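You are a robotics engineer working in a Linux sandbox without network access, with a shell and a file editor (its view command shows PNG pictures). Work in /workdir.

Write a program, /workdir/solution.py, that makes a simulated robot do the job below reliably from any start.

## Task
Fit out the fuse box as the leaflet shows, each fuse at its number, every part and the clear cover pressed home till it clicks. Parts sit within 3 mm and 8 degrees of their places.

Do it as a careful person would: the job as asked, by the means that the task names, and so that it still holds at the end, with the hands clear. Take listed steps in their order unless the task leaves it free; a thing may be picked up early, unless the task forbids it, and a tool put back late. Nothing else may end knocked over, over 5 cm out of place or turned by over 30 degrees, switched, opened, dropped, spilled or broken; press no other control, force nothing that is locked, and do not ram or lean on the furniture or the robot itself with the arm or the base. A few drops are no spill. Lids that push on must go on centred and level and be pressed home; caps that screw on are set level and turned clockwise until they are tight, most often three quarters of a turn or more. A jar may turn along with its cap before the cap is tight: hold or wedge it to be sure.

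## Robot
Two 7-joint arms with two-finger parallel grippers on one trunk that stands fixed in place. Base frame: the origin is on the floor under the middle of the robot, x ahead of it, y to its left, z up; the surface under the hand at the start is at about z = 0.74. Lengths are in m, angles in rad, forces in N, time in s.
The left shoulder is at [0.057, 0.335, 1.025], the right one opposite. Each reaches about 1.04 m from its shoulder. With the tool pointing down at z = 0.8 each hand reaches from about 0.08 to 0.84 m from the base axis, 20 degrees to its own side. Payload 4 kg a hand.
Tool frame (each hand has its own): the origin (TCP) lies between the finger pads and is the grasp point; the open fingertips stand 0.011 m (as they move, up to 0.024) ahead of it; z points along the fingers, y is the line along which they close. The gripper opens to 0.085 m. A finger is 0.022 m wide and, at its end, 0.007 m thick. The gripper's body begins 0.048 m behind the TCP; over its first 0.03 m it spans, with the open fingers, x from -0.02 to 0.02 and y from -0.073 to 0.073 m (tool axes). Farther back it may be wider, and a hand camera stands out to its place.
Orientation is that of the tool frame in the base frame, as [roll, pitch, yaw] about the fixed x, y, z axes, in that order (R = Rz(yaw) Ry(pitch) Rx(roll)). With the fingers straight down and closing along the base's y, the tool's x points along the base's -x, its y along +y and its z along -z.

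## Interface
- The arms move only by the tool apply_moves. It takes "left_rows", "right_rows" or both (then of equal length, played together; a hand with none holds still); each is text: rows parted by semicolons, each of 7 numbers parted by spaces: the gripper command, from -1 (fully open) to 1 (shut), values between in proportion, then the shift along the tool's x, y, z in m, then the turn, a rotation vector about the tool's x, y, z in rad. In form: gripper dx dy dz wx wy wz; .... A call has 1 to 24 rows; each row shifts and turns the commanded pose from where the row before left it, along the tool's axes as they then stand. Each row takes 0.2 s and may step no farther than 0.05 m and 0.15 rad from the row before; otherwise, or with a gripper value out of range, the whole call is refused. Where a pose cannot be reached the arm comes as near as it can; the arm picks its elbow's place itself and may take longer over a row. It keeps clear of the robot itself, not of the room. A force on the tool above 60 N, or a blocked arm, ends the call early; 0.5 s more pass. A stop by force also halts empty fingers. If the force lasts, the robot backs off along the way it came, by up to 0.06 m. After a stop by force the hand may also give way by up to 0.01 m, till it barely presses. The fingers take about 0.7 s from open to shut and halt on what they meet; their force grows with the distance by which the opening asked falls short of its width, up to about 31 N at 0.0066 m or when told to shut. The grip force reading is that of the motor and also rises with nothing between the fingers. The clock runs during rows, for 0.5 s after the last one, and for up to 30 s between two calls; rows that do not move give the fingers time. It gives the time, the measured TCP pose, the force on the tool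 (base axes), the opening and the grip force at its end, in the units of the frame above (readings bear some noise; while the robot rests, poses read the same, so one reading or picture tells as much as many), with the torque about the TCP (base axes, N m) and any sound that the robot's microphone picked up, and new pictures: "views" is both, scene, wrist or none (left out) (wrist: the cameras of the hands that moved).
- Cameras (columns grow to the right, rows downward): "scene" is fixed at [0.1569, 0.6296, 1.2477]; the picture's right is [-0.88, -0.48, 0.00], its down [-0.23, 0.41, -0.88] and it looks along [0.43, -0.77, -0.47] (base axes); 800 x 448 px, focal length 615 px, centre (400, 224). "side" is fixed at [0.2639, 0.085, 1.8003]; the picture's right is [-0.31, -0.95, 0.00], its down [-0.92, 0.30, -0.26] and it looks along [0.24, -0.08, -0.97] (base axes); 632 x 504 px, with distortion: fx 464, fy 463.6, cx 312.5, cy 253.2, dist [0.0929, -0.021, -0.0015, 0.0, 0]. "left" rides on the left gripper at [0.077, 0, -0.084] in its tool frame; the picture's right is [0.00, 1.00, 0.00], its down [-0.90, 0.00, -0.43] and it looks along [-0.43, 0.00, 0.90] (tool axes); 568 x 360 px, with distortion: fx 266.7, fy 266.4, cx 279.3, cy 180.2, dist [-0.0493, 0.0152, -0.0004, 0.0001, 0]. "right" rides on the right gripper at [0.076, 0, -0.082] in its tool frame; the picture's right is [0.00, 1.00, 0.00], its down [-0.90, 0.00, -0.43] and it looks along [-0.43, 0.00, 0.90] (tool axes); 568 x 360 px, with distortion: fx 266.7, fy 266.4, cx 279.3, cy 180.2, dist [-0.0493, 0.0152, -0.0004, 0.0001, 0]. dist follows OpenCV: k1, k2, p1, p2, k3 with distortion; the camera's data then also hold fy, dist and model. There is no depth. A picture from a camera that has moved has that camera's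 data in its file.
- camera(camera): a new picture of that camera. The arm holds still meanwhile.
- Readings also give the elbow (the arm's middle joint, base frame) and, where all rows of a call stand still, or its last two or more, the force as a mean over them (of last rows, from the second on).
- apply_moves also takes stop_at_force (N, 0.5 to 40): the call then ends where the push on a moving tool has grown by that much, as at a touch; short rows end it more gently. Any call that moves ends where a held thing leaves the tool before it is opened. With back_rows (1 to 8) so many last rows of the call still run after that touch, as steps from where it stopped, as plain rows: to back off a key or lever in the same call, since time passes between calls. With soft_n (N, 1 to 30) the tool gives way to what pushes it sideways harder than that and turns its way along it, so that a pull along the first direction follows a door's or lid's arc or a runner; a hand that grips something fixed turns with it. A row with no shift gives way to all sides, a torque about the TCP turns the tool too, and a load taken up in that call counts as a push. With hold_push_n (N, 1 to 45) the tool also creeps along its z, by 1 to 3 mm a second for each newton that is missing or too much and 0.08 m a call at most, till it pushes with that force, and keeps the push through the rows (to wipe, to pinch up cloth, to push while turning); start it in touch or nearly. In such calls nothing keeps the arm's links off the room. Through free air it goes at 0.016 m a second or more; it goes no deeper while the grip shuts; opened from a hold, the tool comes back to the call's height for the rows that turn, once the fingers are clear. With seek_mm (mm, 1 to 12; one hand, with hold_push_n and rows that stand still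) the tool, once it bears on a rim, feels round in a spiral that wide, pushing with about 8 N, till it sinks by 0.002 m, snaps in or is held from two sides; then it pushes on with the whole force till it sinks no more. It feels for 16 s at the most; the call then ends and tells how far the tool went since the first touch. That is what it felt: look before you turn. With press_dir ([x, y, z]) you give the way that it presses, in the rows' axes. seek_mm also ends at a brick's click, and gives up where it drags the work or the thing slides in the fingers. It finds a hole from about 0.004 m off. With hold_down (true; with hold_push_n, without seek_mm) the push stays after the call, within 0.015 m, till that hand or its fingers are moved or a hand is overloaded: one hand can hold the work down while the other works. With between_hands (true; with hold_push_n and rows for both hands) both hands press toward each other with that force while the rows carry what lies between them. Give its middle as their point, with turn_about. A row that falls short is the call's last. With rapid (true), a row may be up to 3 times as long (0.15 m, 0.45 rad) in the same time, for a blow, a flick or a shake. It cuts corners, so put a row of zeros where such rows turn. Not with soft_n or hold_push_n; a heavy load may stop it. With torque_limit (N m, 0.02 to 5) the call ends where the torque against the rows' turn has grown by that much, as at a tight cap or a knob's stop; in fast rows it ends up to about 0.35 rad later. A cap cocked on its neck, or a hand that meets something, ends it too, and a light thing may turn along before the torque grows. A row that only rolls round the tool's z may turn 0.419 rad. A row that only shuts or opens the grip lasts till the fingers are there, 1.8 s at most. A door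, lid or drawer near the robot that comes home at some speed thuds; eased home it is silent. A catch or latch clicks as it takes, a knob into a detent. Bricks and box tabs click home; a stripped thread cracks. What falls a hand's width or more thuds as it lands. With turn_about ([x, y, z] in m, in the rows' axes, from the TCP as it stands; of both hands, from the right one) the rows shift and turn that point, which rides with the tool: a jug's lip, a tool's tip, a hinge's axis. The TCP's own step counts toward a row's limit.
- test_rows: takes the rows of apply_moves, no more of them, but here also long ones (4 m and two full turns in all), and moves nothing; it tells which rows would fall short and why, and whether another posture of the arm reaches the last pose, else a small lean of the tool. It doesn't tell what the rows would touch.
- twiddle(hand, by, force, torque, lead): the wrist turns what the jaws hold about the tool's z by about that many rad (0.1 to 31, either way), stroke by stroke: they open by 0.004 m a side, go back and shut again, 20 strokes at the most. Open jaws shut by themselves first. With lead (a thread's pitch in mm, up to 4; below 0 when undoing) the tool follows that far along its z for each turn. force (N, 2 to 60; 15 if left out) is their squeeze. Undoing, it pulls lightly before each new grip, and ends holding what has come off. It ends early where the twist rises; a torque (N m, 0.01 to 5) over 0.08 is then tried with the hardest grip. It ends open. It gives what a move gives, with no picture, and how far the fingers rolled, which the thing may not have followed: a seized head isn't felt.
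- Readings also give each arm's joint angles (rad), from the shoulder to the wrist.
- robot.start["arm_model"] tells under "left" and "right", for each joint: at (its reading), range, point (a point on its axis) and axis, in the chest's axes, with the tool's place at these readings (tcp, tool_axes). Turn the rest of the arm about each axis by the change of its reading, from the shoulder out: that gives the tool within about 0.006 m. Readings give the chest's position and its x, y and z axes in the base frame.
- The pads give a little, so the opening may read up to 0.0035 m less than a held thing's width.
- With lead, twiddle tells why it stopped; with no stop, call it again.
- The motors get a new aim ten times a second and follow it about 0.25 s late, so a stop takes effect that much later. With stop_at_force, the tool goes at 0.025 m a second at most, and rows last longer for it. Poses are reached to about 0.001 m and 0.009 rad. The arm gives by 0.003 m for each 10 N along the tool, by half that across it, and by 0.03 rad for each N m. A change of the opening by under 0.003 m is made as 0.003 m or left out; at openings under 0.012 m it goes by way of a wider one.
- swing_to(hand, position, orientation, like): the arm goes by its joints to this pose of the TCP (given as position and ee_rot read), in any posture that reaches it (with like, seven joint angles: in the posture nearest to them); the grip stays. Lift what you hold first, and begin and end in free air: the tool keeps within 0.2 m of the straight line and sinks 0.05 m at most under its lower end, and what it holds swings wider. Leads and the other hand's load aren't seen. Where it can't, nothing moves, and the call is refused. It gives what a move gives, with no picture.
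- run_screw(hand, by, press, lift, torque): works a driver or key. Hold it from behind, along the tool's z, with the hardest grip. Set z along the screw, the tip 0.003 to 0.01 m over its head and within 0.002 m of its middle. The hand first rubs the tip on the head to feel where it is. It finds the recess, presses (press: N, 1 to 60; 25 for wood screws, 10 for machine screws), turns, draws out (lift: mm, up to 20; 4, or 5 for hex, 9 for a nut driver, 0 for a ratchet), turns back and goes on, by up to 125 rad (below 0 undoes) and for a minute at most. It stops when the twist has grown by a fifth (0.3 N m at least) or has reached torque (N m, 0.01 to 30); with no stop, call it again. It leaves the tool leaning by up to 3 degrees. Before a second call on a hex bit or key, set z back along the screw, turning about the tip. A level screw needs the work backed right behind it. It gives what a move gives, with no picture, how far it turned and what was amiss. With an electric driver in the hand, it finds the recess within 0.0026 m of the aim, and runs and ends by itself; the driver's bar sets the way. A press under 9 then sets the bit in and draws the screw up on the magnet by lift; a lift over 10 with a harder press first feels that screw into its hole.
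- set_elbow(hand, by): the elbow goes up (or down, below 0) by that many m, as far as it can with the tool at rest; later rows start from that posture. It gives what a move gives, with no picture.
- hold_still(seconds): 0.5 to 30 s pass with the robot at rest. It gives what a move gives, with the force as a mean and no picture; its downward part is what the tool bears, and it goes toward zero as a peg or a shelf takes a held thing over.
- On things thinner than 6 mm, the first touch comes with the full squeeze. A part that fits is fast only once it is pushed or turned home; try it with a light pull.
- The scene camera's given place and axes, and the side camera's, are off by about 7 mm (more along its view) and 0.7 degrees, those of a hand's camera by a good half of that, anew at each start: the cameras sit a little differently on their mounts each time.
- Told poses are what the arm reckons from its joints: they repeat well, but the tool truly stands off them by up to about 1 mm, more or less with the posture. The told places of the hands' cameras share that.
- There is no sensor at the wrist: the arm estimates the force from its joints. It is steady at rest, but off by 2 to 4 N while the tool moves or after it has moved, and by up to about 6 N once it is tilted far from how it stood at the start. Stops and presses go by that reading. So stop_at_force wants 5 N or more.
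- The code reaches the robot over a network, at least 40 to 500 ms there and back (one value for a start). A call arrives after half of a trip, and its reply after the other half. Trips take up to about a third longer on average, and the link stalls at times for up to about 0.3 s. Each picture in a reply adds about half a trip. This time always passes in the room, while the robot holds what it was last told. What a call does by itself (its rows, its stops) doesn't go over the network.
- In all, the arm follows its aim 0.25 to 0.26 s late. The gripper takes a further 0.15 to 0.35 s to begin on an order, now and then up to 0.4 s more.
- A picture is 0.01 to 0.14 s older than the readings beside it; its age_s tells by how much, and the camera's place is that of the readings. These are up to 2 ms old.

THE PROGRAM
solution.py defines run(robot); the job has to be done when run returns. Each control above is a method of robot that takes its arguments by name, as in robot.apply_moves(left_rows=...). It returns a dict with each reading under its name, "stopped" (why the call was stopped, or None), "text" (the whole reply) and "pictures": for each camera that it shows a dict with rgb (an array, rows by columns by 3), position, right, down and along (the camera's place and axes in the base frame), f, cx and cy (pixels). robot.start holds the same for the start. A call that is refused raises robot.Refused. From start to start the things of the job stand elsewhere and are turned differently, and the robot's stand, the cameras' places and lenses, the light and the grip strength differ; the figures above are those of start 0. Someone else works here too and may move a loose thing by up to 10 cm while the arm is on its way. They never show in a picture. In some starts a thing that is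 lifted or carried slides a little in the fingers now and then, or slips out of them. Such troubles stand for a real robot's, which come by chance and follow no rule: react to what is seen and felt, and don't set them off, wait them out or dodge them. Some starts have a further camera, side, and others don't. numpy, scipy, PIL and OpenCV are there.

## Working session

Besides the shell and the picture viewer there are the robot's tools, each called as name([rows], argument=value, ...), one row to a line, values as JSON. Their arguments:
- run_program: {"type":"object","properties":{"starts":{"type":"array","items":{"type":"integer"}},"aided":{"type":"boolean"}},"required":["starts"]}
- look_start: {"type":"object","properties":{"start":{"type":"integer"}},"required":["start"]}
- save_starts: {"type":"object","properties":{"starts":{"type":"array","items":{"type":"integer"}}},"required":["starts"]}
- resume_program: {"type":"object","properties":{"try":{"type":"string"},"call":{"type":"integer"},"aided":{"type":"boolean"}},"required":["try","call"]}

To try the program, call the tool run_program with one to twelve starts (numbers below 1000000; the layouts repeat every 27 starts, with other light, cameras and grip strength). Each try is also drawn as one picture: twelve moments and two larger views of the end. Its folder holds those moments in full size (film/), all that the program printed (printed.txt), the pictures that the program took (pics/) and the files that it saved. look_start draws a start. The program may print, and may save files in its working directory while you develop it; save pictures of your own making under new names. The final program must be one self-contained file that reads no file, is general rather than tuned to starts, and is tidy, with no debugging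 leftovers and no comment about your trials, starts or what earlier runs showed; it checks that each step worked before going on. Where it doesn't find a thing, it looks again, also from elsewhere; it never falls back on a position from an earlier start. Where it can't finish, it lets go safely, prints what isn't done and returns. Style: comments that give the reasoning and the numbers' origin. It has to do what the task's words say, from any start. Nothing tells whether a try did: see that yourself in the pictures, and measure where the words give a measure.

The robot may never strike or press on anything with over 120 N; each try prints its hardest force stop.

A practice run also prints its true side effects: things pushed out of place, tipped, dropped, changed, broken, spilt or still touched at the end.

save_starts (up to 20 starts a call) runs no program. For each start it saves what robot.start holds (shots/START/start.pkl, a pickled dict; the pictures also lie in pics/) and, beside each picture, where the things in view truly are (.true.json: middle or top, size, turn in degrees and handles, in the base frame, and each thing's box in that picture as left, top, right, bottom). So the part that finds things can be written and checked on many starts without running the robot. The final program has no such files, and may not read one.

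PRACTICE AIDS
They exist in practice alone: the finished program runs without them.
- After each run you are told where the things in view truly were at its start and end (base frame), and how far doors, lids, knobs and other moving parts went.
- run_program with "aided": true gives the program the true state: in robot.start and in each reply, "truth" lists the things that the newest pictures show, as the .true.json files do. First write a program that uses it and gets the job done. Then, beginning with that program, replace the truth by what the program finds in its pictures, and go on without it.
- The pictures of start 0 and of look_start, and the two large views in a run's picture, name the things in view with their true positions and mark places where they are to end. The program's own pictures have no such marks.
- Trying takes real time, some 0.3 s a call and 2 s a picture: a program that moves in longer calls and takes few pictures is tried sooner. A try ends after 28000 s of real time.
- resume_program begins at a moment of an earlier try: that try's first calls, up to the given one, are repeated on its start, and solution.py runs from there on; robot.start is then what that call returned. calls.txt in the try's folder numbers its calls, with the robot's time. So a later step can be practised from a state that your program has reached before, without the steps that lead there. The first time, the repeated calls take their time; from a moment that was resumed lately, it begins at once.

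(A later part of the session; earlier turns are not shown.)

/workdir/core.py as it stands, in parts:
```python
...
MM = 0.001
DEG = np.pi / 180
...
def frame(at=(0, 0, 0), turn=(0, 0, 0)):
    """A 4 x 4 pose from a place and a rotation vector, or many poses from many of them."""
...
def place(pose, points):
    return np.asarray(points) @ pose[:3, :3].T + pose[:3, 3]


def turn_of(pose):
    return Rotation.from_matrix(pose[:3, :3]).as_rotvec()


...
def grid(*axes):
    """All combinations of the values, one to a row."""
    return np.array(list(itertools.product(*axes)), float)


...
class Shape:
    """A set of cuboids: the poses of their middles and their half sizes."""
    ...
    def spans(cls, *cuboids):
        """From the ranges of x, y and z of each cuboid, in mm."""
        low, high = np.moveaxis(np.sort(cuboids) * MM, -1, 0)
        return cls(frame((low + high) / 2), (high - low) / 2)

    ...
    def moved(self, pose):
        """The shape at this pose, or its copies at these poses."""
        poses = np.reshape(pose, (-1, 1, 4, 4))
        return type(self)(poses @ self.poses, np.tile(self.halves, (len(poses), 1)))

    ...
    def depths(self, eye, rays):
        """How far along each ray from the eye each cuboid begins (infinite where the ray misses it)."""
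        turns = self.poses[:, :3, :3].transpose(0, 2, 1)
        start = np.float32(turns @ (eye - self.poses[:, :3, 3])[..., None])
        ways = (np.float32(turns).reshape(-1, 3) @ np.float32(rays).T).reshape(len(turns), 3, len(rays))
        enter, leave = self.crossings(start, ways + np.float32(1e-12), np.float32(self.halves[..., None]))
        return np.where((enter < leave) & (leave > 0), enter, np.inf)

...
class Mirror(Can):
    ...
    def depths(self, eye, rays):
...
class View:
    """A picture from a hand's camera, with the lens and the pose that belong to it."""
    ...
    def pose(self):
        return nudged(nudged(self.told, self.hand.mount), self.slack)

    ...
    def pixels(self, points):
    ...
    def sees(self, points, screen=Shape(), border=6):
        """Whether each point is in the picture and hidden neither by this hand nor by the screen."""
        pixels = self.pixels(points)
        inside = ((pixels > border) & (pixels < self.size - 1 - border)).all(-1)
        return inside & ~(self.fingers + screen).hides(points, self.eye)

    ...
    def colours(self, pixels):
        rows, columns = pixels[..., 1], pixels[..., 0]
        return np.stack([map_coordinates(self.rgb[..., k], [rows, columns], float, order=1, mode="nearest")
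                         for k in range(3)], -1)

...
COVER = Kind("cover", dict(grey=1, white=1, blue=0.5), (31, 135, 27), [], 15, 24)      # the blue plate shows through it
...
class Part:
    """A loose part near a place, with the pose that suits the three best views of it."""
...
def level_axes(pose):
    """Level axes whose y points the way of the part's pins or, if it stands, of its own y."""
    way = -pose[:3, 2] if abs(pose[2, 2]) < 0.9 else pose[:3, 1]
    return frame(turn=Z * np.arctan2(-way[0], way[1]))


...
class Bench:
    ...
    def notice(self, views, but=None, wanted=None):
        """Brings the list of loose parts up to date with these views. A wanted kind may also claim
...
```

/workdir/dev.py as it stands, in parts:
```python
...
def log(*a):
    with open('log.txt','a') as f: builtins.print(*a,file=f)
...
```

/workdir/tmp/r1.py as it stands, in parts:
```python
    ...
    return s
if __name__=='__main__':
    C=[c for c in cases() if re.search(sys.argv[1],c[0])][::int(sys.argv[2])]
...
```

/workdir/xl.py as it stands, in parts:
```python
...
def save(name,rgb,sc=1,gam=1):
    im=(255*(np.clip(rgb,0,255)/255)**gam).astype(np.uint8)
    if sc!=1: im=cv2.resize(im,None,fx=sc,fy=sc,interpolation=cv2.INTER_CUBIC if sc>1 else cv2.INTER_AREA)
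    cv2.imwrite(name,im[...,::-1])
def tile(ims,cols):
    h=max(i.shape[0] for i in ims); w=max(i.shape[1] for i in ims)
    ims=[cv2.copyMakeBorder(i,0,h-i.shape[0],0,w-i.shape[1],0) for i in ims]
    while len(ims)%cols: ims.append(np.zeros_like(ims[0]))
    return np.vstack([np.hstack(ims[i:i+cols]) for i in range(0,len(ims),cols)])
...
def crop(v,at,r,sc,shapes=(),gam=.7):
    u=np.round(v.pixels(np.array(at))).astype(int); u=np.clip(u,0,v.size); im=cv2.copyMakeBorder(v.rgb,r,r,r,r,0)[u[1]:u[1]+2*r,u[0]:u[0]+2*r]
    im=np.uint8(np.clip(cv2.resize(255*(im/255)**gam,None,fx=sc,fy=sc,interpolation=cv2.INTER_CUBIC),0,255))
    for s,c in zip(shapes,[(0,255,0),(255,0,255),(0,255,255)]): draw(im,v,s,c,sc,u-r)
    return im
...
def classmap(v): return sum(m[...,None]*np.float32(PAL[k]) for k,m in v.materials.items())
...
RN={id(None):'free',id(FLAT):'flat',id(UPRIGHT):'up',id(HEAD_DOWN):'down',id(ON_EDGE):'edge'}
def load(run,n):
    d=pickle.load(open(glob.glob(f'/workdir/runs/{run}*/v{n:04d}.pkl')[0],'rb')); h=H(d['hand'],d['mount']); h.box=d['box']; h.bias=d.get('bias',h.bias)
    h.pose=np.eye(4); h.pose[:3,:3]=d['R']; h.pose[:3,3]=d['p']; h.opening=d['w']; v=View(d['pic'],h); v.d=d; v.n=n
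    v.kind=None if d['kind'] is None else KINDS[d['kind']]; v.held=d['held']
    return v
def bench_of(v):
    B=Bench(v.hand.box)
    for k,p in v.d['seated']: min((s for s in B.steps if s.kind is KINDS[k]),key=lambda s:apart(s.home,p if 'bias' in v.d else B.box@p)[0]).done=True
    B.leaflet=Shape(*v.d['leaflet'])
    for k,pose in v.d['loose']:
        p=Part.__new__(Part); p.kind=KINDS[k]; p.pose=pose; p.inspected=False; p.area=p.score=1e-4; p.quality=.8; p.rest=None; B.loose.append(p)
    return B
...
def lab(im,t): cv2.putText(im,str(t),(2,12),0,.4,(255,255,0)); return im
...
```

```bash
cd /workdir && for s in 160 161 162 163; do echo == $s; python - <<E
from xl import *
for f in sorted(glob.glob('runs/040_start$s/v*.pkl')):
    n=int(f[-8:-4])
    if n<100: continue
    v=load('040_start$s',n); T=v.d['truth']; T=T['things'] if isinstance(T,dict) else T
    t=[t for t in T if 'cover' in t['name']]
    print(n,v.d['where'],t and (t[0]['centre'],t[0].get('yaw'),t[0].get('tilt')))
E
done
```

```text
== 160
102 survey/survey_view ([0.849, 0.183, 0.753], 114.0, 0)
105 survey/survey_view ([0.849, 0.183, 0.753], 114.0, 0)
111 fetch/approach ([0.849, 0.183, 0.753], 114.0, 0)
123 fetch/lay_down ([0.377, 0.123, 0.753], 75.0, 0)
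136  ([0.408, 0.052, 0.761], 0.0, 52)
145  ([0.407, 0.069, 0.753], 0.0, 0)
146  ([0.407, 0.069, 0.753], 0.0, 0)
149  ([0.407, 0.069, 0.753], 0.0, 0)
152  ([0.407, 0.069, 0.753], 0.0, 0)
156  ([0.407, 0.069, 0.753], 0.0, 0)
159  ([0.407, 0.069, 0.753], 0.0, 0)
171  ([0.41, 0.053, 0.761], 0.0, 52)
180  ([0.41, 0.07, 0.753], 0.0, 0)
181  ([0.41, 0.07, 0.753], 0.0, 0)
184  ([0.41, 0.07, 0.753], 0.0, 0)
187  ([0.41, 0.07, 0.753], 0.0, 0)
191  ([0.41, 0.07, 0.753], 0.0, 0)
194  ([0.41, 0.07, 0.753], 0.0, 0)
206  ([0.412, 0.052, 0.761], 0.0, 52)
215  ([0.411, 0.069, 0.753], 0.0, 0)
216  ([0.411, 0.069, 0.753], 0.0, 0)
219  ([0.411, 0.069, 0.753], 0.0, 0)
222  ([0.411, 0.069, 0.753], 0.0, 0)
226  ([0.411, 0.069, 0.753], 0.0, 0)
229  ([0.411, 0.069, 0.753], 0.0, 0)
239  ([0.41, 0.052, 0.761], 0.0, 52)
246  ([0.41, 0.069, 0.753], 0.0, 0)
247  ([0.41, 0.069, 0.753], 0.0, 0)
250  ([0.41, 0.069, 0.753], 0.0, 0)
253  ([0.41, 0.069, 0.753], 0.0, 0)
257  ([0.41, 0.069, 0.753], 0.0, 0)
260  ([0.41, 0.069, 0.753], 0.0, 0)
270  ([0.41, 0.052, 0.761], 0.0, 53)
277  ([0.41, 0.07, 0.753], 0.0, 0)
278  ([0.41, 0.07, 0.753], 0.0, 0)
281  ([0.41, 0.07, 0.753], 0.0, 0)
284  ([0.41, 0.07, 0.753], 0.0, 0)
288  ([0.41, 0.07, 0.753], 0.0, 0)
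291  ([0.41, 0.07, 0.753], 0.0, 0)
== 161
102 survey/survey_view ([0.809, 0.336, 0.753], -19.0, 0)
108 fetch/approach ([0.809, 0.336, 0.753], -19.0, 0)
121 fetch/lay_down ([0.396, 0.052, 0.753], -105.0, 0)
133  ([0.412, 0.093, 0.76], -180.0, 58)
142  ([0.412, 0.081, 0.755], -179.0, 90)
143  ([0.412, 0.081, 0.755], -179.0, 90)
146  ([0.412, 0.081, 0.755], -179.0, 90)
149  ([0.412, 0.081, 0.755], -179.0, 90)
153  ([0.412, 0.081, 0.755], -179.0, 90)
156  ([0.412, 0.081, 0.755], -179.0, 90)
168  ([0.41, 0.091, 0.76], -180.0, 148)
177  ([0.41, 0.075, 0.753], 178.0, 180)
178  ([0.41, 0.075, 0.753], 178.0, 180)
181  ([0.41, 0.075, 0.753], 178.0, 180)
184  ([0.41, 0.075, 0.753], 178.0, 180)
188  ([0.41, 0.075, 0.753], 178.0, 180)
191  ([0.41, 0.075, 0.753], 178.0, 180)
203  ([0.409, 0.092, 0.76], 180.0, 123)
212  ([0.409, 0.111, 0.753], 180.0, 180)
213  ([0.409, 0.111, 0.753], 180.0, 180)
216  ([0.409, 0.111, 0.753], 180.0, 180)
219  ([0.409, 0.111, 0.753], 180.0, 180)
223  ([0.409, 0.111, 0.753], 180.0, 180)
226  ([0.409, 0.111, 0.753], 180.0, 180)
236  ([0.411, 0.091, 0.76], 180.0, 122)
243  ([0.411, 0.11, 0.753], 180.0, 180)
244  ([0.411, 0.11, 0.753], 180.0, 180)
247  ([0.411, 0.11, 0.753], 180.0, 180)
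250  ([0.411, 0.11, 0.753], 180.0, 180)
254  ([0.411, 0.11, 0.753], 180.0, 180)
257  ([0.411, 0.11, 0.753], 180.0, 180)
267  ([0.41, 0.093, 0.76], -180.0, 122)
275  ([0.409, 0.111, 0.753], -179.0, 180)
276  ([0.409, 0.111, 0.753], -179.0, 180)
281  ([0.409, 0.111, 0.753], -179.0, 180)
284  ([0.409, 0.111, 0.753], -179.0, 180)
288  ([0.409, 0.111, 0.753], -179.0, 180)
== 162
103 fetch/approach ([0.824, 0.155, 0.753], 166.0, 0)
116 fetch/lay_down ([0.358, 0.032, 0.753], 75.0, 0)
129  ([0.407, 0.031, 0.761], 0.0, 64)
138  ([0.407, 0.016, 0.755], 1.0, 90)
139  ([0.407, 0.016, 0.755], 1.0, 90)
142  ([0.407, 0.016, 0.755], 1.0, 90)
145  ([0.407, 0.016, 0.755], 1.0, 90)
149  ([0.407, 0.016, 0.755], 1.0, 90)
152  ([0.407, 0.016, 0.755], 1.0, 90)
164  ([0.41, 0.03, 0.759], 180.0, 26)
171  ([0.41, 0.017, 0.753], -179.0, 0)
172  ([0.41, 0.017, 0.753], -179.0, 0)
175  ([0.41, 0.017, 0.753], -179.0, 0)
178  ([0.41, 0.017, 0.753], -179.0, 0)
182  ([0.41, 0.017, 0.753], -179.0, 0)
185  ([0.41, 0.017, 0.753], -179.0, 0)
197  ([0.41, 0.032, 0.76], -180.0, 64)
206  ([0.41, 0.017, 0.755], -177.0, 90)
207  ([0.41, 0.017, 0.755], -177.0, 90)
210  ([0.41, 0.017, 0.755], -177.0, 90)
213  ([0.41, 0.017, 0.755], -177.0, 90)
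217  ([0.41, 0.017, 0.755], -177.0, 90)
220  ([0.41, 0.017, 0.755], -177.0, 90)
234  ([0.41, 0.03, 0.76], 180.0, 155)
243  []
244  []
== 163
102 survey/survey_view ([0.706, 0.153, 0.753], -48.0, 0)
105 survey/survey_view ([0.706, 0.153, 0.753], -48.0, 0)
108 survey/survey_view ([0.706, 0.153, 0.753], -48.0, 0)
111 survey/survey_view ([0.706, 0.153, 0.753], -48.0, 0)
117 fetch/approach ([0.706, 0.153, 0.753], -48.0, 0)
125 locate/inspect ([0.713, 0.112, 0.753], -50.0, 0)
129 locate/inspect ([0.713, 0.112, 0.753], -50.0, 0)
134 locate/inspect ([0.713, 0.112, 0.753], -50.0, 0)
138 fetch/approach ([0.713, 0.112, 0.753], -50.0, 0)
150 fetch/lay_down ([0.358, 0.103, 0.753], -105.0, 0)
162  ([0.411, -0.009, 0.76], -180.0, 58)
171  ([0.411, -0.024, 0.755], -178.0, 90)
172  ([0.411, -0.024, 0.755], -178.0, 90)
175  ([0.411, -0.024, 0.755], -178.0, 90)
178  ([0.411, -0.024, 0.755], -178.0, 90)
182  ([0.411, -0.024, 0.755], -178.0, 90)
185  ([0.411, -0.024, 0.755], -178.0, 90)
197  ([0.41, -0.011, 0.76], 179.0, 148)
206  []
207  []
```

```bash
cd /workdir && python - <<'E'
from xl import *
ims=[]
for s,ns,at in ((160,(146,149,152,156,159),(.407,.069,.753)),(161,(143,146,149,153,156),(.412,.081,.755)),(161,(178,181,184,188,191),(.41,.075,.753)),(162,(139,142,145,149,152),(.407,.016,.755)),(163,(172,175,178,182,185),(.411,-.024,.755))):
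    for n in ns:
        v=load(f'040_start{s}',n); ims.append(lab(crop(v,at,130,1.2,gam=.8),f'{s} {n}'))
save('tmp/a.png',tile(ims,5))
E
```

```text
(no output)
```

View /workdir/tmp/a.png

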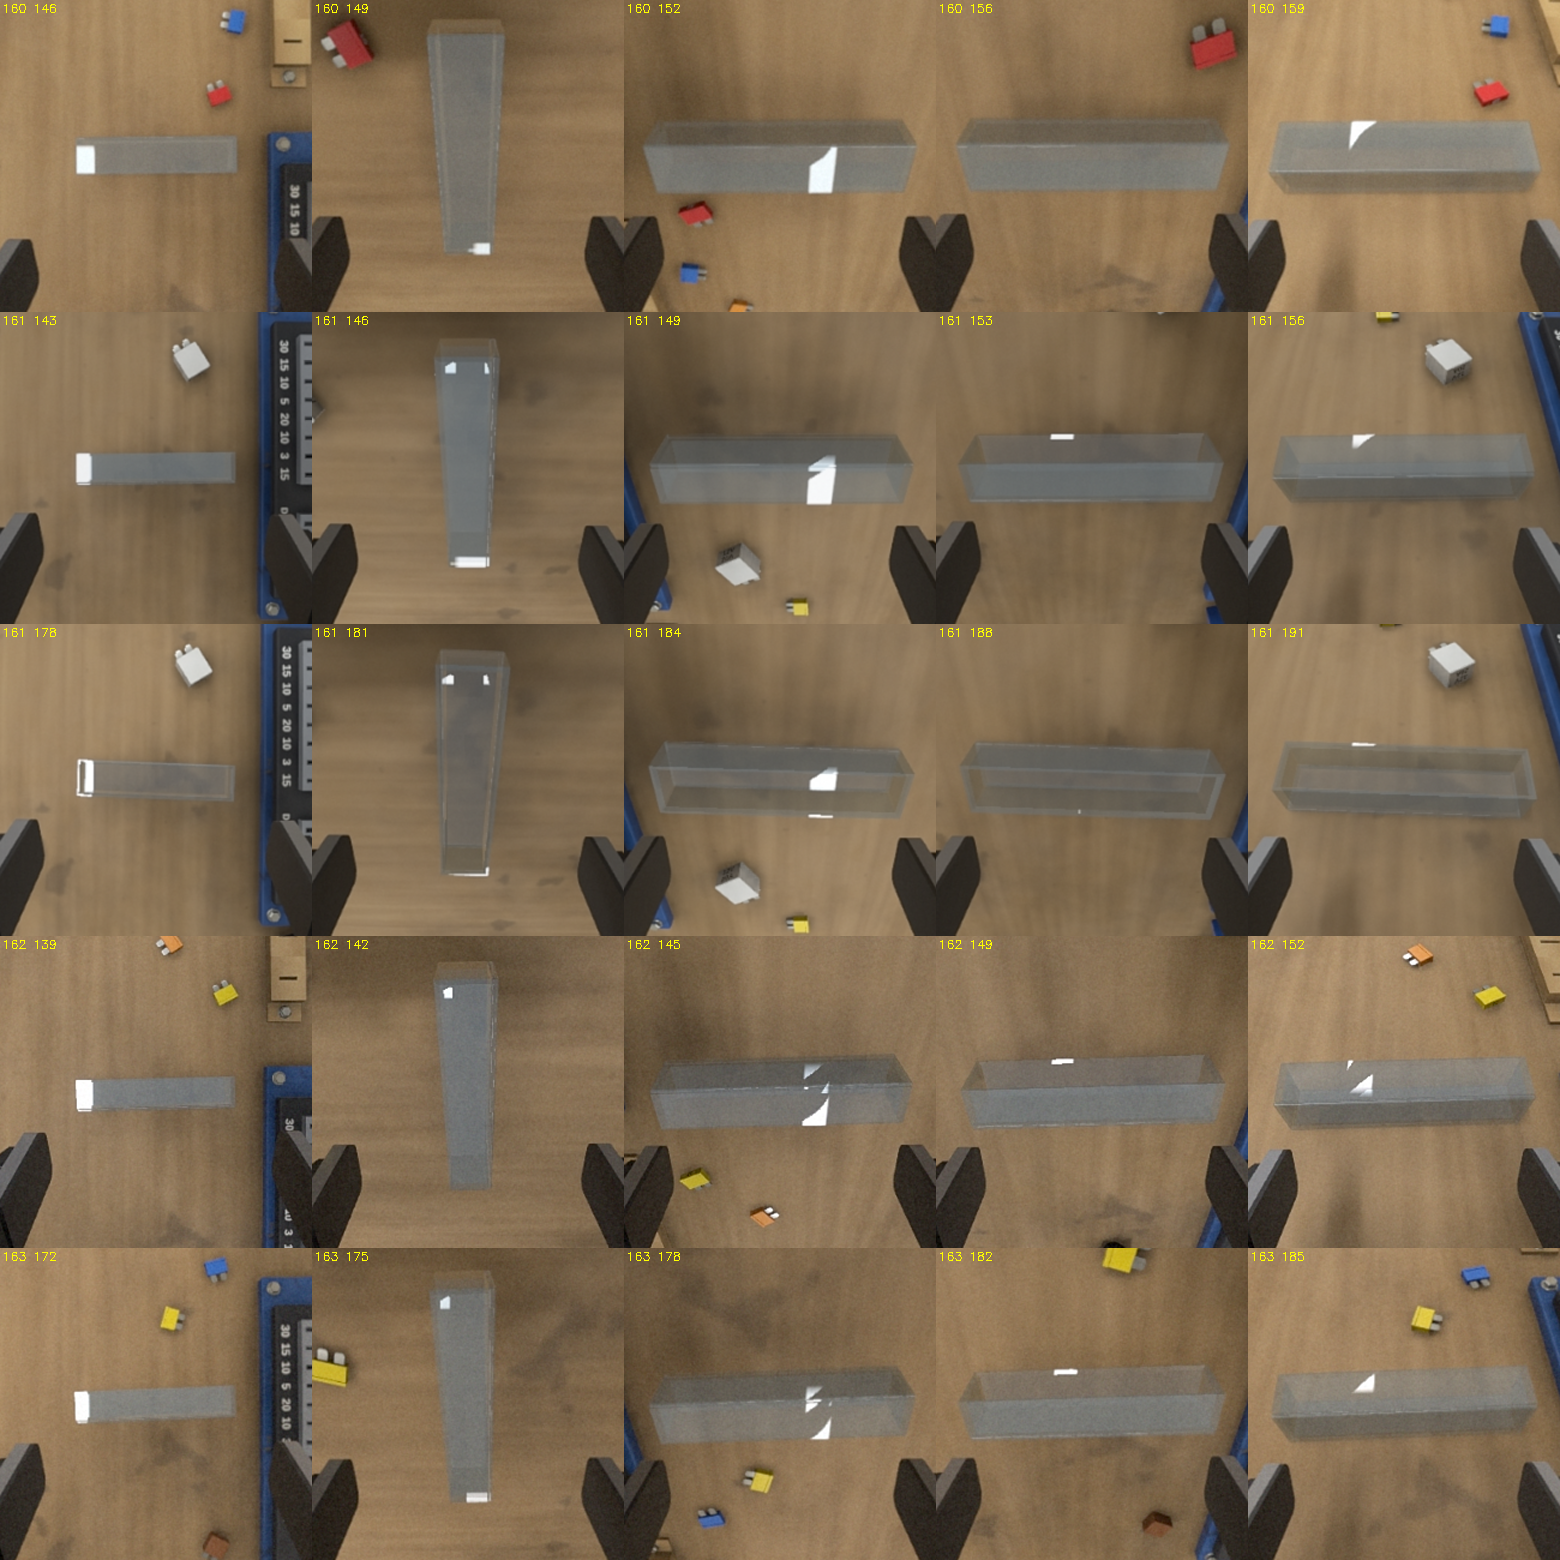

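```bash
cd /workdir && cat > tmp/cv1.py <<'E'
from xl import *
sets=((160,(146,149,152,156,159)),(161,(143,146,149,153,156)),(161,(178,181,184,188,191)),(161,(213,216,219,223,226)),(162,(139,142,145,149,152)),(163,(172,175,178,182,185)))
ims=[]
for s,ns in sets:
    V=[load(f'040_start{s}',n) for n in ns]
    T=V[0].d['truth']; T=T['things'] if isinstance(T,dict) else T; t=[t for t in T if 'cover' in t['name']][0]; at=np.array(t['centre'])
    print(s,ns[0],at*1e3,t['yaw'],t['tilt'])
    for v in V:
        B=bench_of(v); B.loose=[]
        for st in B.steps[:-1]: st.done=True
        B.notice([v],wanted=COVER)
        print('   ',v.n,[(np.round((p.middle-at)*1e3,1).tolist(),round(turn_of(level_axes(p.pose))[2]/DEG),round(p.quality,2),RN[id(p.rest)]) for p in B.loose])
        w=View.__new__(View); w.__dict__.update(v.__dict__); w.rgb=np.uint8(classmap(v)/255); ims.append(lab(crop(w,at,130,1,gam=1),f'{s} {v.n}'))
    p=Part(COVER,at,V[1:4],B,careful=True); print('   careful',np.round((p.middle-at)*1e3,1).tolist(),round(turn_of(level_axes(p.pose))[2]/DEG),round(p.quality,2),RN[id(p.rest)])
for s,ns in ((162,(243,244)),(163,(206,207))):
    for n in ns:
        v=load(f'040_start{s}',n); at=(.41,0,.75); ims.append(lab(crop(v,at,130,1,gam=1),f'{s} {v.n}'))
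        w=View.__new__(View); w.__dict__.update(v.__dict__); w.rgb=np.uint8(classmap(v)/255); ims.append(lab(crop(w,at,130,1,gam=1),f'{s} {v.n}'))
save('tmp/a.png',tile(ims,5),.75)
E
python tmp/cv1.py
```

```text
160 146 [407.  69. 753.] 0.0 0
    146 [([-0.7, 0.4, 0.1], 90, np.float64(0.96), 'up')]
    149 [([0.4, 0.3, 0.1], 90, np.float64(0.95), 'up')]
    152 [([0.4, -1.6, 0.1], 90, np.float64(0.76), 'up')]
    156 [([-0.3, 3.5, 0.1], 91, np.float64(0.73), 'up')]
    159 [([-0.3, -1.9, 0.1], 90, np.float64(0.88), 'up')]
   careful [0.6, 0.4, 0.1] 90 0.8 up
161 143 [412.  81. 755.] -179.0 90
    143 [([-2.4, -0.1, -1.8], 90, np.float64(0.86), 'up')]
    146 [([-1.6, 0.1, -1.8], 91, np.float64(0.86), 'up')]
    149 [([0.2, -3.4, -1.8], 90, np.float64(0.64), 'up')]
    153 [([-0.5, 1.9, -1.8], 92, np.float64(0.64), 'up')]
    156 [([-0.5, -4.0, -1.8], 90, np.float64(0.87), 'up')]
   careful [-1.1, 0.2, -1.8] 90 0.71 up
161 178 [410.  75. 753.] 178.0 180
    178 [([-0.6, 0.3, 0.2], 88, np.float64(0.84), 'up')]
    181 [([0.7, 0.1, 0.2], 88, np.float64(0.76), 'up')]
    184 [([1.4, -14.3, 0.2], 89, np.float64(0.65), 'up')]
    188 []
    191 [([4.9, -11.2, 0.2], 88, np.float64(0.57), 'up')]
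   careful [1.0, 0.1, 0.2] 88 0.46 up
161 213 [409. 111. 753.] 180.0 180
    213 [([-0.8, -1.9, 0.2], 90, np.float64(0.64), 'up')]
    216 [([-0.7, -1.0, 0.2], 90, np.float64(0.67), 'up')]
    219 [([1.6, -13.8, 0.2], 90, np.float64(0.59), 'up')]
    223 []
    226 []
   careful [0.4, -1.0, 0.2] 90 0.41 up
162 139 [407.  16. 755.] 1.0 90
    139 [([-1.1, 0.0, -1.9], 90, np.float64(0.86), 'up')]
    142 [([-1.7, 0.9, -1.9], 90, np.float64(0.85), 'up')]
    145 [([-0.3, -5.4, -1.9], 89, np.float64(0.67), 'up')]
    149 [([-0.2, 1.6, -1.9], 89, np.float64(0.62), 'up')]
    152 [([-0.5, -4.5, -1.9], 89, np.float64(0.85), 'up')]
   careful [-0.7, -0.6, -1.9] 91 0.71 up
163 172 [411. -24. 755.] -178.0 90
    172 [([-1.6, 0.4, -2.3], 91, np.float64(0.86), 'up')]
    175 [([-1.5, 0.9, -2.3], 92, np.float64(0.85), 'up')]
    178 [([-0.1, -2.5, -2.3], 89, np.float64(0.72), 'up')]
    182 [([-0.8, 1.9, -2.3], 91, np.float64(0.66), 'up')]
    185 [([0.9, -2.1, -2.3], 91, np.float64(0.84), 'up')]
   careful [-0.8, 0.4, -2.3] 92 0.72 up
```

View /workdir/tmp/a.png

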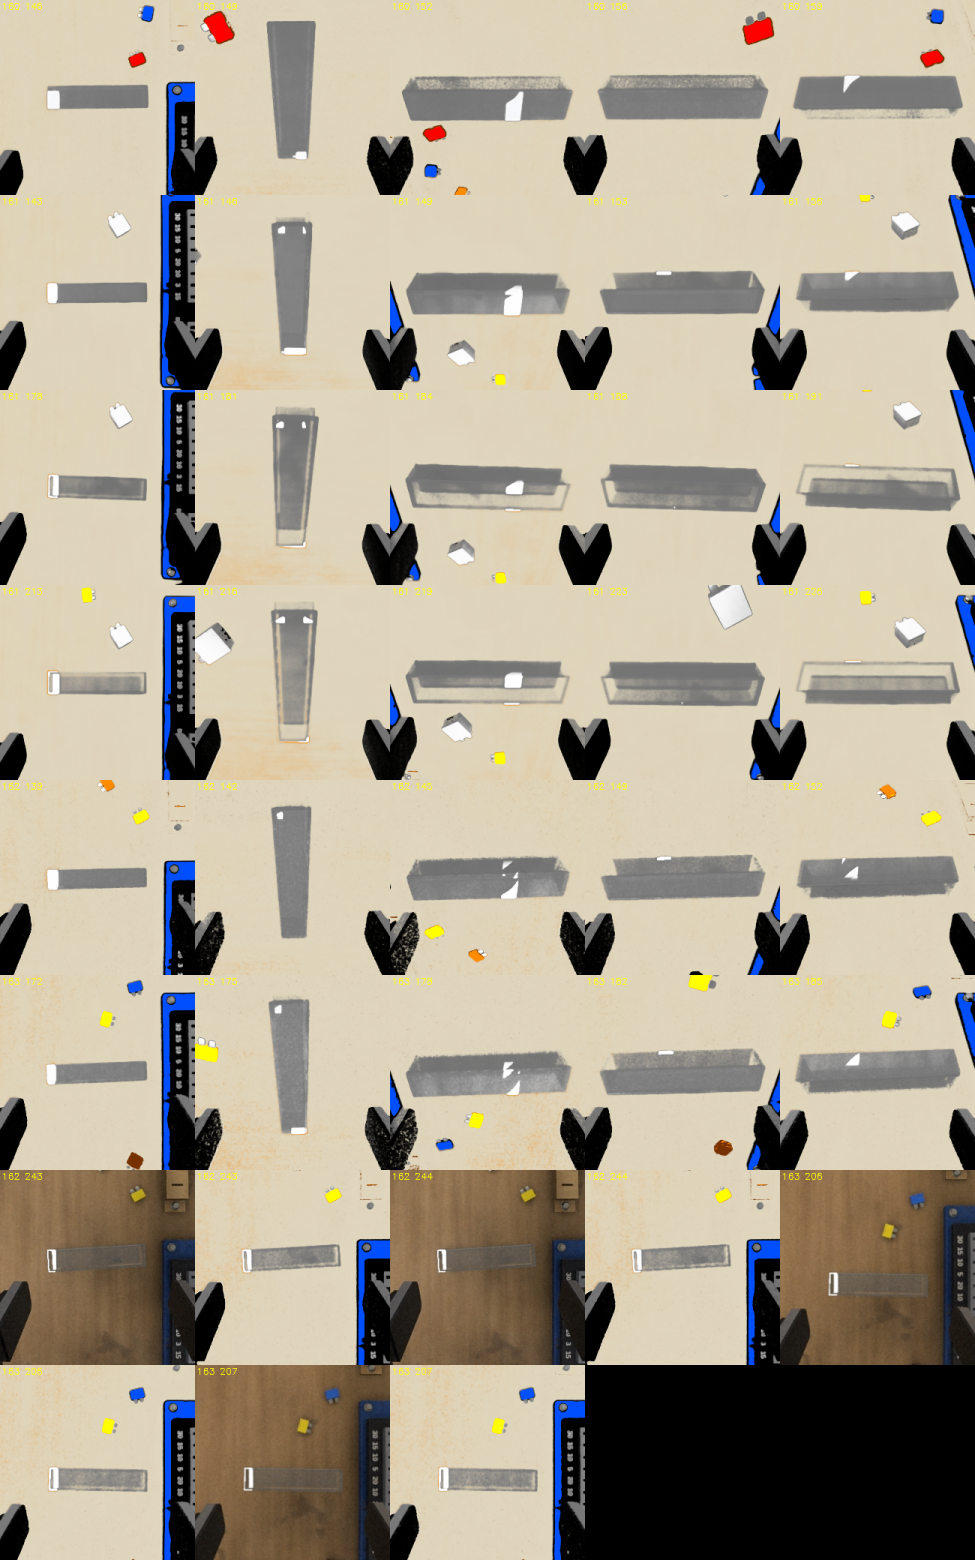

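```bash
cd /workdir && cat > tmp/cv2.py <<'E'
from xl import *
def tr(v):
    T=v.d['truth']; T=T['things'] if isinstance(T,dict) else T; return [t for t in T if 'cover' in t['name']]
sets=((160,(146,149,152,156,159)),(160,(181,184,187,191,194)),(162,(172,175,178,182,185)),(161,(143,146,149,153,156)),(162,(139,142,145,149,152)),(162,(207,210,213,217,220)),(163,(172,175,178,182,185)),(161,(178,181,184,188,191)),(161,(213,216,219,223,226)),(161,(244,247,250,254,257)))
def open_side(pose,views):
    # points on the four long faces; a ray through the opening meets one wall instead of two
    faces=Shape.spans(((-11,11),(-55,55),(13,14)))
    rolls=np.arange(4)*np.pi/2; total=np.zeros(4)
    for v in views:
        pts=place(pose,grid(np.linspace(-12,12,13),np.linspace(-45,45,19),np.linspace(-11,11,12))*MM); pts=pts[v.sees(pts)]
        c=np.log(v.colours(v.pixels(pts))+3); tint=c[:,2]-c[:,0]; tint-=tint.mean()
        for k,r in enumerate(rolls):
            mouth=Shape.spans(((-14,14),(-67,67),(-14,-13))).moved(pose@frame(turn=Y*r))
            through=np.isfinite(mouth.depths(v.eye,pts-v.eye)[0])
            total[k]-=(tint*through).mean()
    return total
if __name__=='__main__':
  ims=[]
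  for s,ns in sets:
    V=[load(f'040_start{s}',n) for n in ns]; t=tr(V[0])[0]; at=np.array(t['centre'])
    B=bench_of(V[0]); B.loose=[]
    p=Part(COVER,at,V[1:4],B,careful=True)
    print(s,ns[0],t['yaw'],t['tilt'],'x axis',p.pose[:3,0].round(),'all',open_side(p.pose,V[1:4])*1e3,'each',[ (open_side(p.pose,[v])*1e3).round().tolist() for v in V[2:]])
    if ns[0] in(146,143,178,139,213,172):
      for v in V:
        c=np.log(cv2.GaussianBlur(np.float32(v.rgb),(0,0),1.2)+3); ti=c[...,2]-c[...,0]; ti-=np.median(ti)
        w=View.__new__(View); w.__dict__.update(v.__dict__); w.rgb=cv2.applyColorMap(np.uint8(np.clip(ti/.6+.1,0,1)*255),cv2.COLORMAP_TURBO)[...,::-1].copy(); ims.append(lab(crop(w,at,130,1,gam=1),f'{s} {v.n}'))
  for s,n in ((162,243),(163,206)):
        v=load(f'040_start{s}',n); c=np.log(cv2.GaussianBlur(np.float32(v.rgb),(0,0),1.2)+3); ti=c[...,2]-c[...,0]; ti-=np.median(ti)
        w=View.__new__(View); w.__dict__.update(v.__dict__); w.rgb=cv2.applyColorMap(np.uint8(np.clip(ti/.6+.1,0,1)*255),cv2.COLORMAP_TURBO)[...,::-1].copy(); ims.append(lab(crop(w,(.41,0,.75),130,1,gam=1),f'{s} {v.n}'))
  save('tmp/a.png',tile(ims,5),.6)
E
python tmp/cv2.py
```

```text
Traceback (most recent call last):
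  File "/workdir/tmp/cv2.py", line 22, in <module>
    p=Part(COVER,at,V[1:4],B,careful=True)
  File "/workdir/core.py", line 935, in __init__
    sights = [Sight(view, kind, middle, bench) for view in self.views]
              ~~~~~^^^^^^^^^^^^^^^^^^^^^^^^^^^
  File "/workdir/core.py", line 864, in __init__
    self.eye, self.kind, self.rays = view.eye, kind, view.rays(grid(rows, columns)[:, ::-1])
                                                     ~~~~~~~~~^^^^^^^^^^^^^^^^^^^^^^^^^^^^^^
  File "/workdir/core.py", line 533, in rays
    flat = cv2.undistortPoints(flat, np.eye(3), self.dist).reshape(-1, 2)
           ^^^^^^^^^^^^^^^^^^^
AttributeError: module 'cv2' has no attribute 'undistortPoints'
```

View /workdir/tmp/a.png

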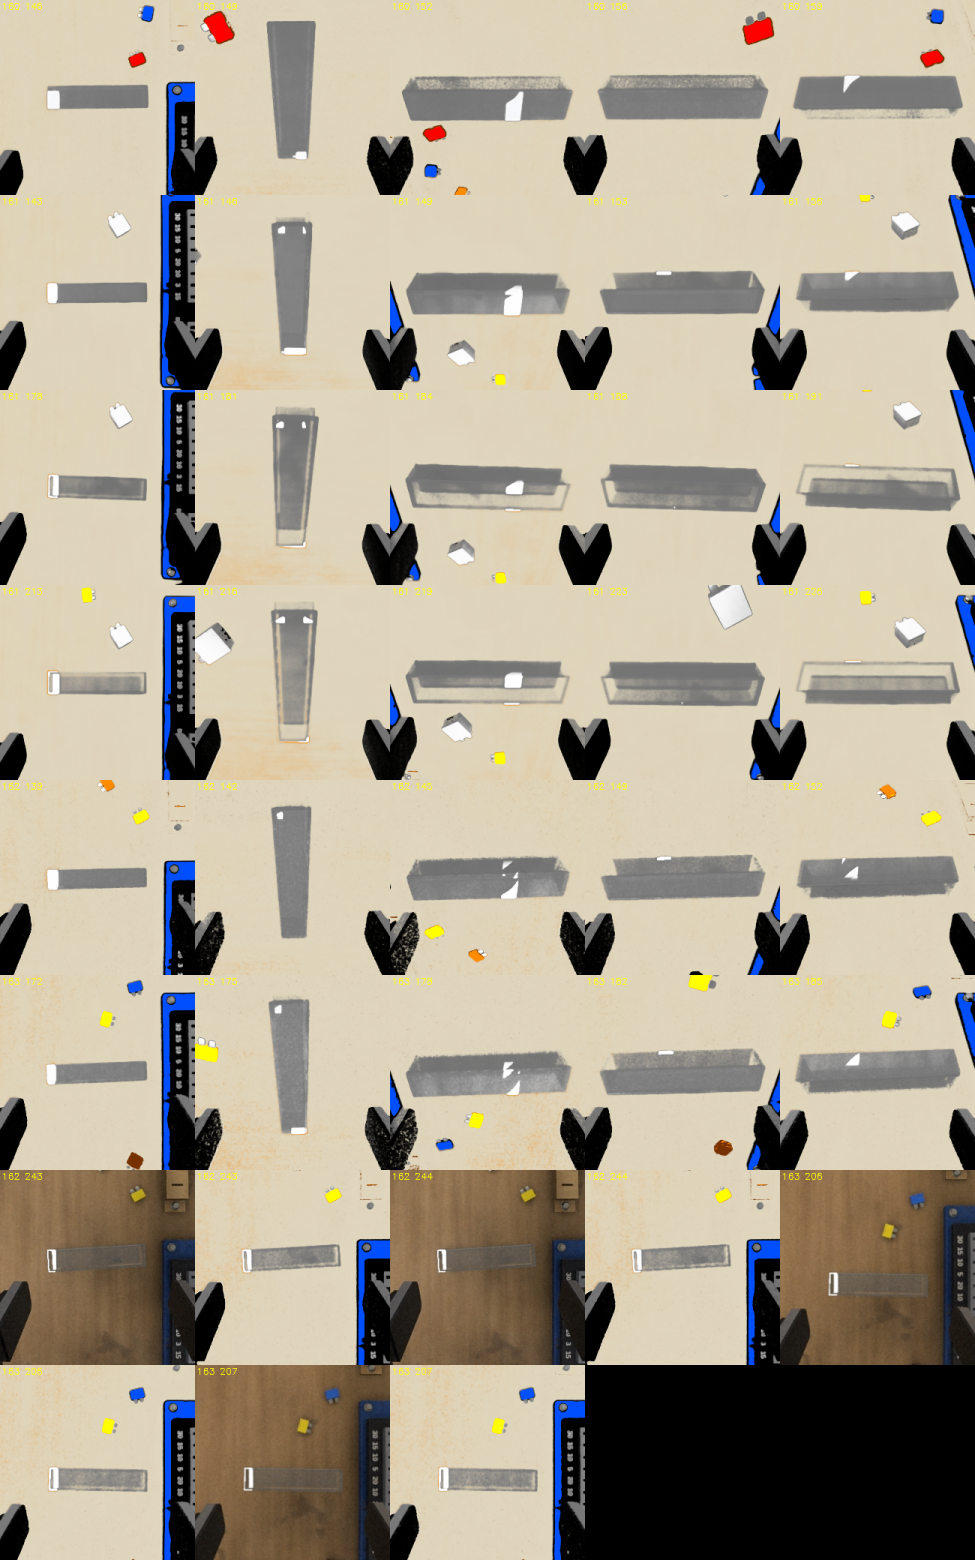

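```bash
cd /workdir && mv tmp/cv2.py tmp/cov2.py && rm -rf tmp/__pycache__ && python tmp/cov2.py
```

```text
160 146 0.0 0 x axis [-0.  1.  0.] all [ 55.8   10.06 -73.96   1.41] each [[30.0, 38.0, -40.0, -33.0], [26.0, -29.0, -34.0, 33.0], [19.0, 24.0, -24.0, -23.0]]
160 181 0.0 0 x axis [0. 1. 0.] all [ 53.14  12.95 -71.77  -2.  ] each [[29.0, 39.0, -41.0, -33.0], [25.0, -27.0, -31.0, 30.0], [19.0, 24.0, -24.0, -22.0]]
162 172 -179.0 0 x axis [0. 1. 0.] all [ 51.85   5.4  -73.81   6.66] each [[25.0, 34.0, -35.0, -29.0], [26.0, -29.0, -38.0, 35.0], [20.0, 27.0, -27.0, -24.0]]
161 143 -179.0 90 x axis [-0.  1.  0.] all [ 13.37 -16.41 -50.26  57.57] each [[-9.0, 11.0, -11.0, 7.0], [25.0, -31.0, -40.0, 46.0], [-16.0, 16.0, -15.0, 15.0]]
162 139 1.0 90 x axis [-0.  1.  0.] all [ 13.98  -7.5  -48.34  50.76] each [[-6.0, 15.0, -12.0, 4.0], [22.0, -28.0, -36.0, 44.0], [-12.0, 20.0, -18.0, 10.0]]
162 207 -177.0 90 x axis [-0.  1.  0.] all [ 15.72  -9.17 -48.79  51.4 ] each [[-6.0, 15.0, -11.0, 2.0], [23.0, -29.0, -38.0, 46.0], [-10.0, 23.0, -19.0, 6.0]]
163 172 -178.0 90 x axis [-0.  1.  0.] all [ 21.43 -15.39 -60.91  58.18] each [[-6.0, 15.0, -14.0, 2.0], [29.0, -35.0, -47.0, 53.0], [-9.0, 21.0, -18.0, 7.0]]
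161 178 178.0 180 x axis [ 0.  1. -0.] all [-60.56  -4.67  51.04  11.65] each [[-37.0, -30.0, 28.0, 33.0], [-21.0, 20.0, 23.0, -24.0], [-23.0, -22.0, 21.0, 22.0]]
161 213 180.0 180 x axis [-0.  1.  0.] all [-51.98 -15.16  50.57  16.51] each [[-34.0, -31.0, 29.0, 32.0], [-17.0, 14.0, 21.0, -20.0], [-19.0, -22.0, 21.0, 18.0]]
161 244 180.0 180 x axis [0. 1. 0.] all [-53.75 -15.45  52.15  17.01] each [[-37.0, -32.0, 31.0, 34.0], [-16.0, 14.0, 22.0, -21.0], [-20.0, -21.0, 21.0, 18.0]]
```

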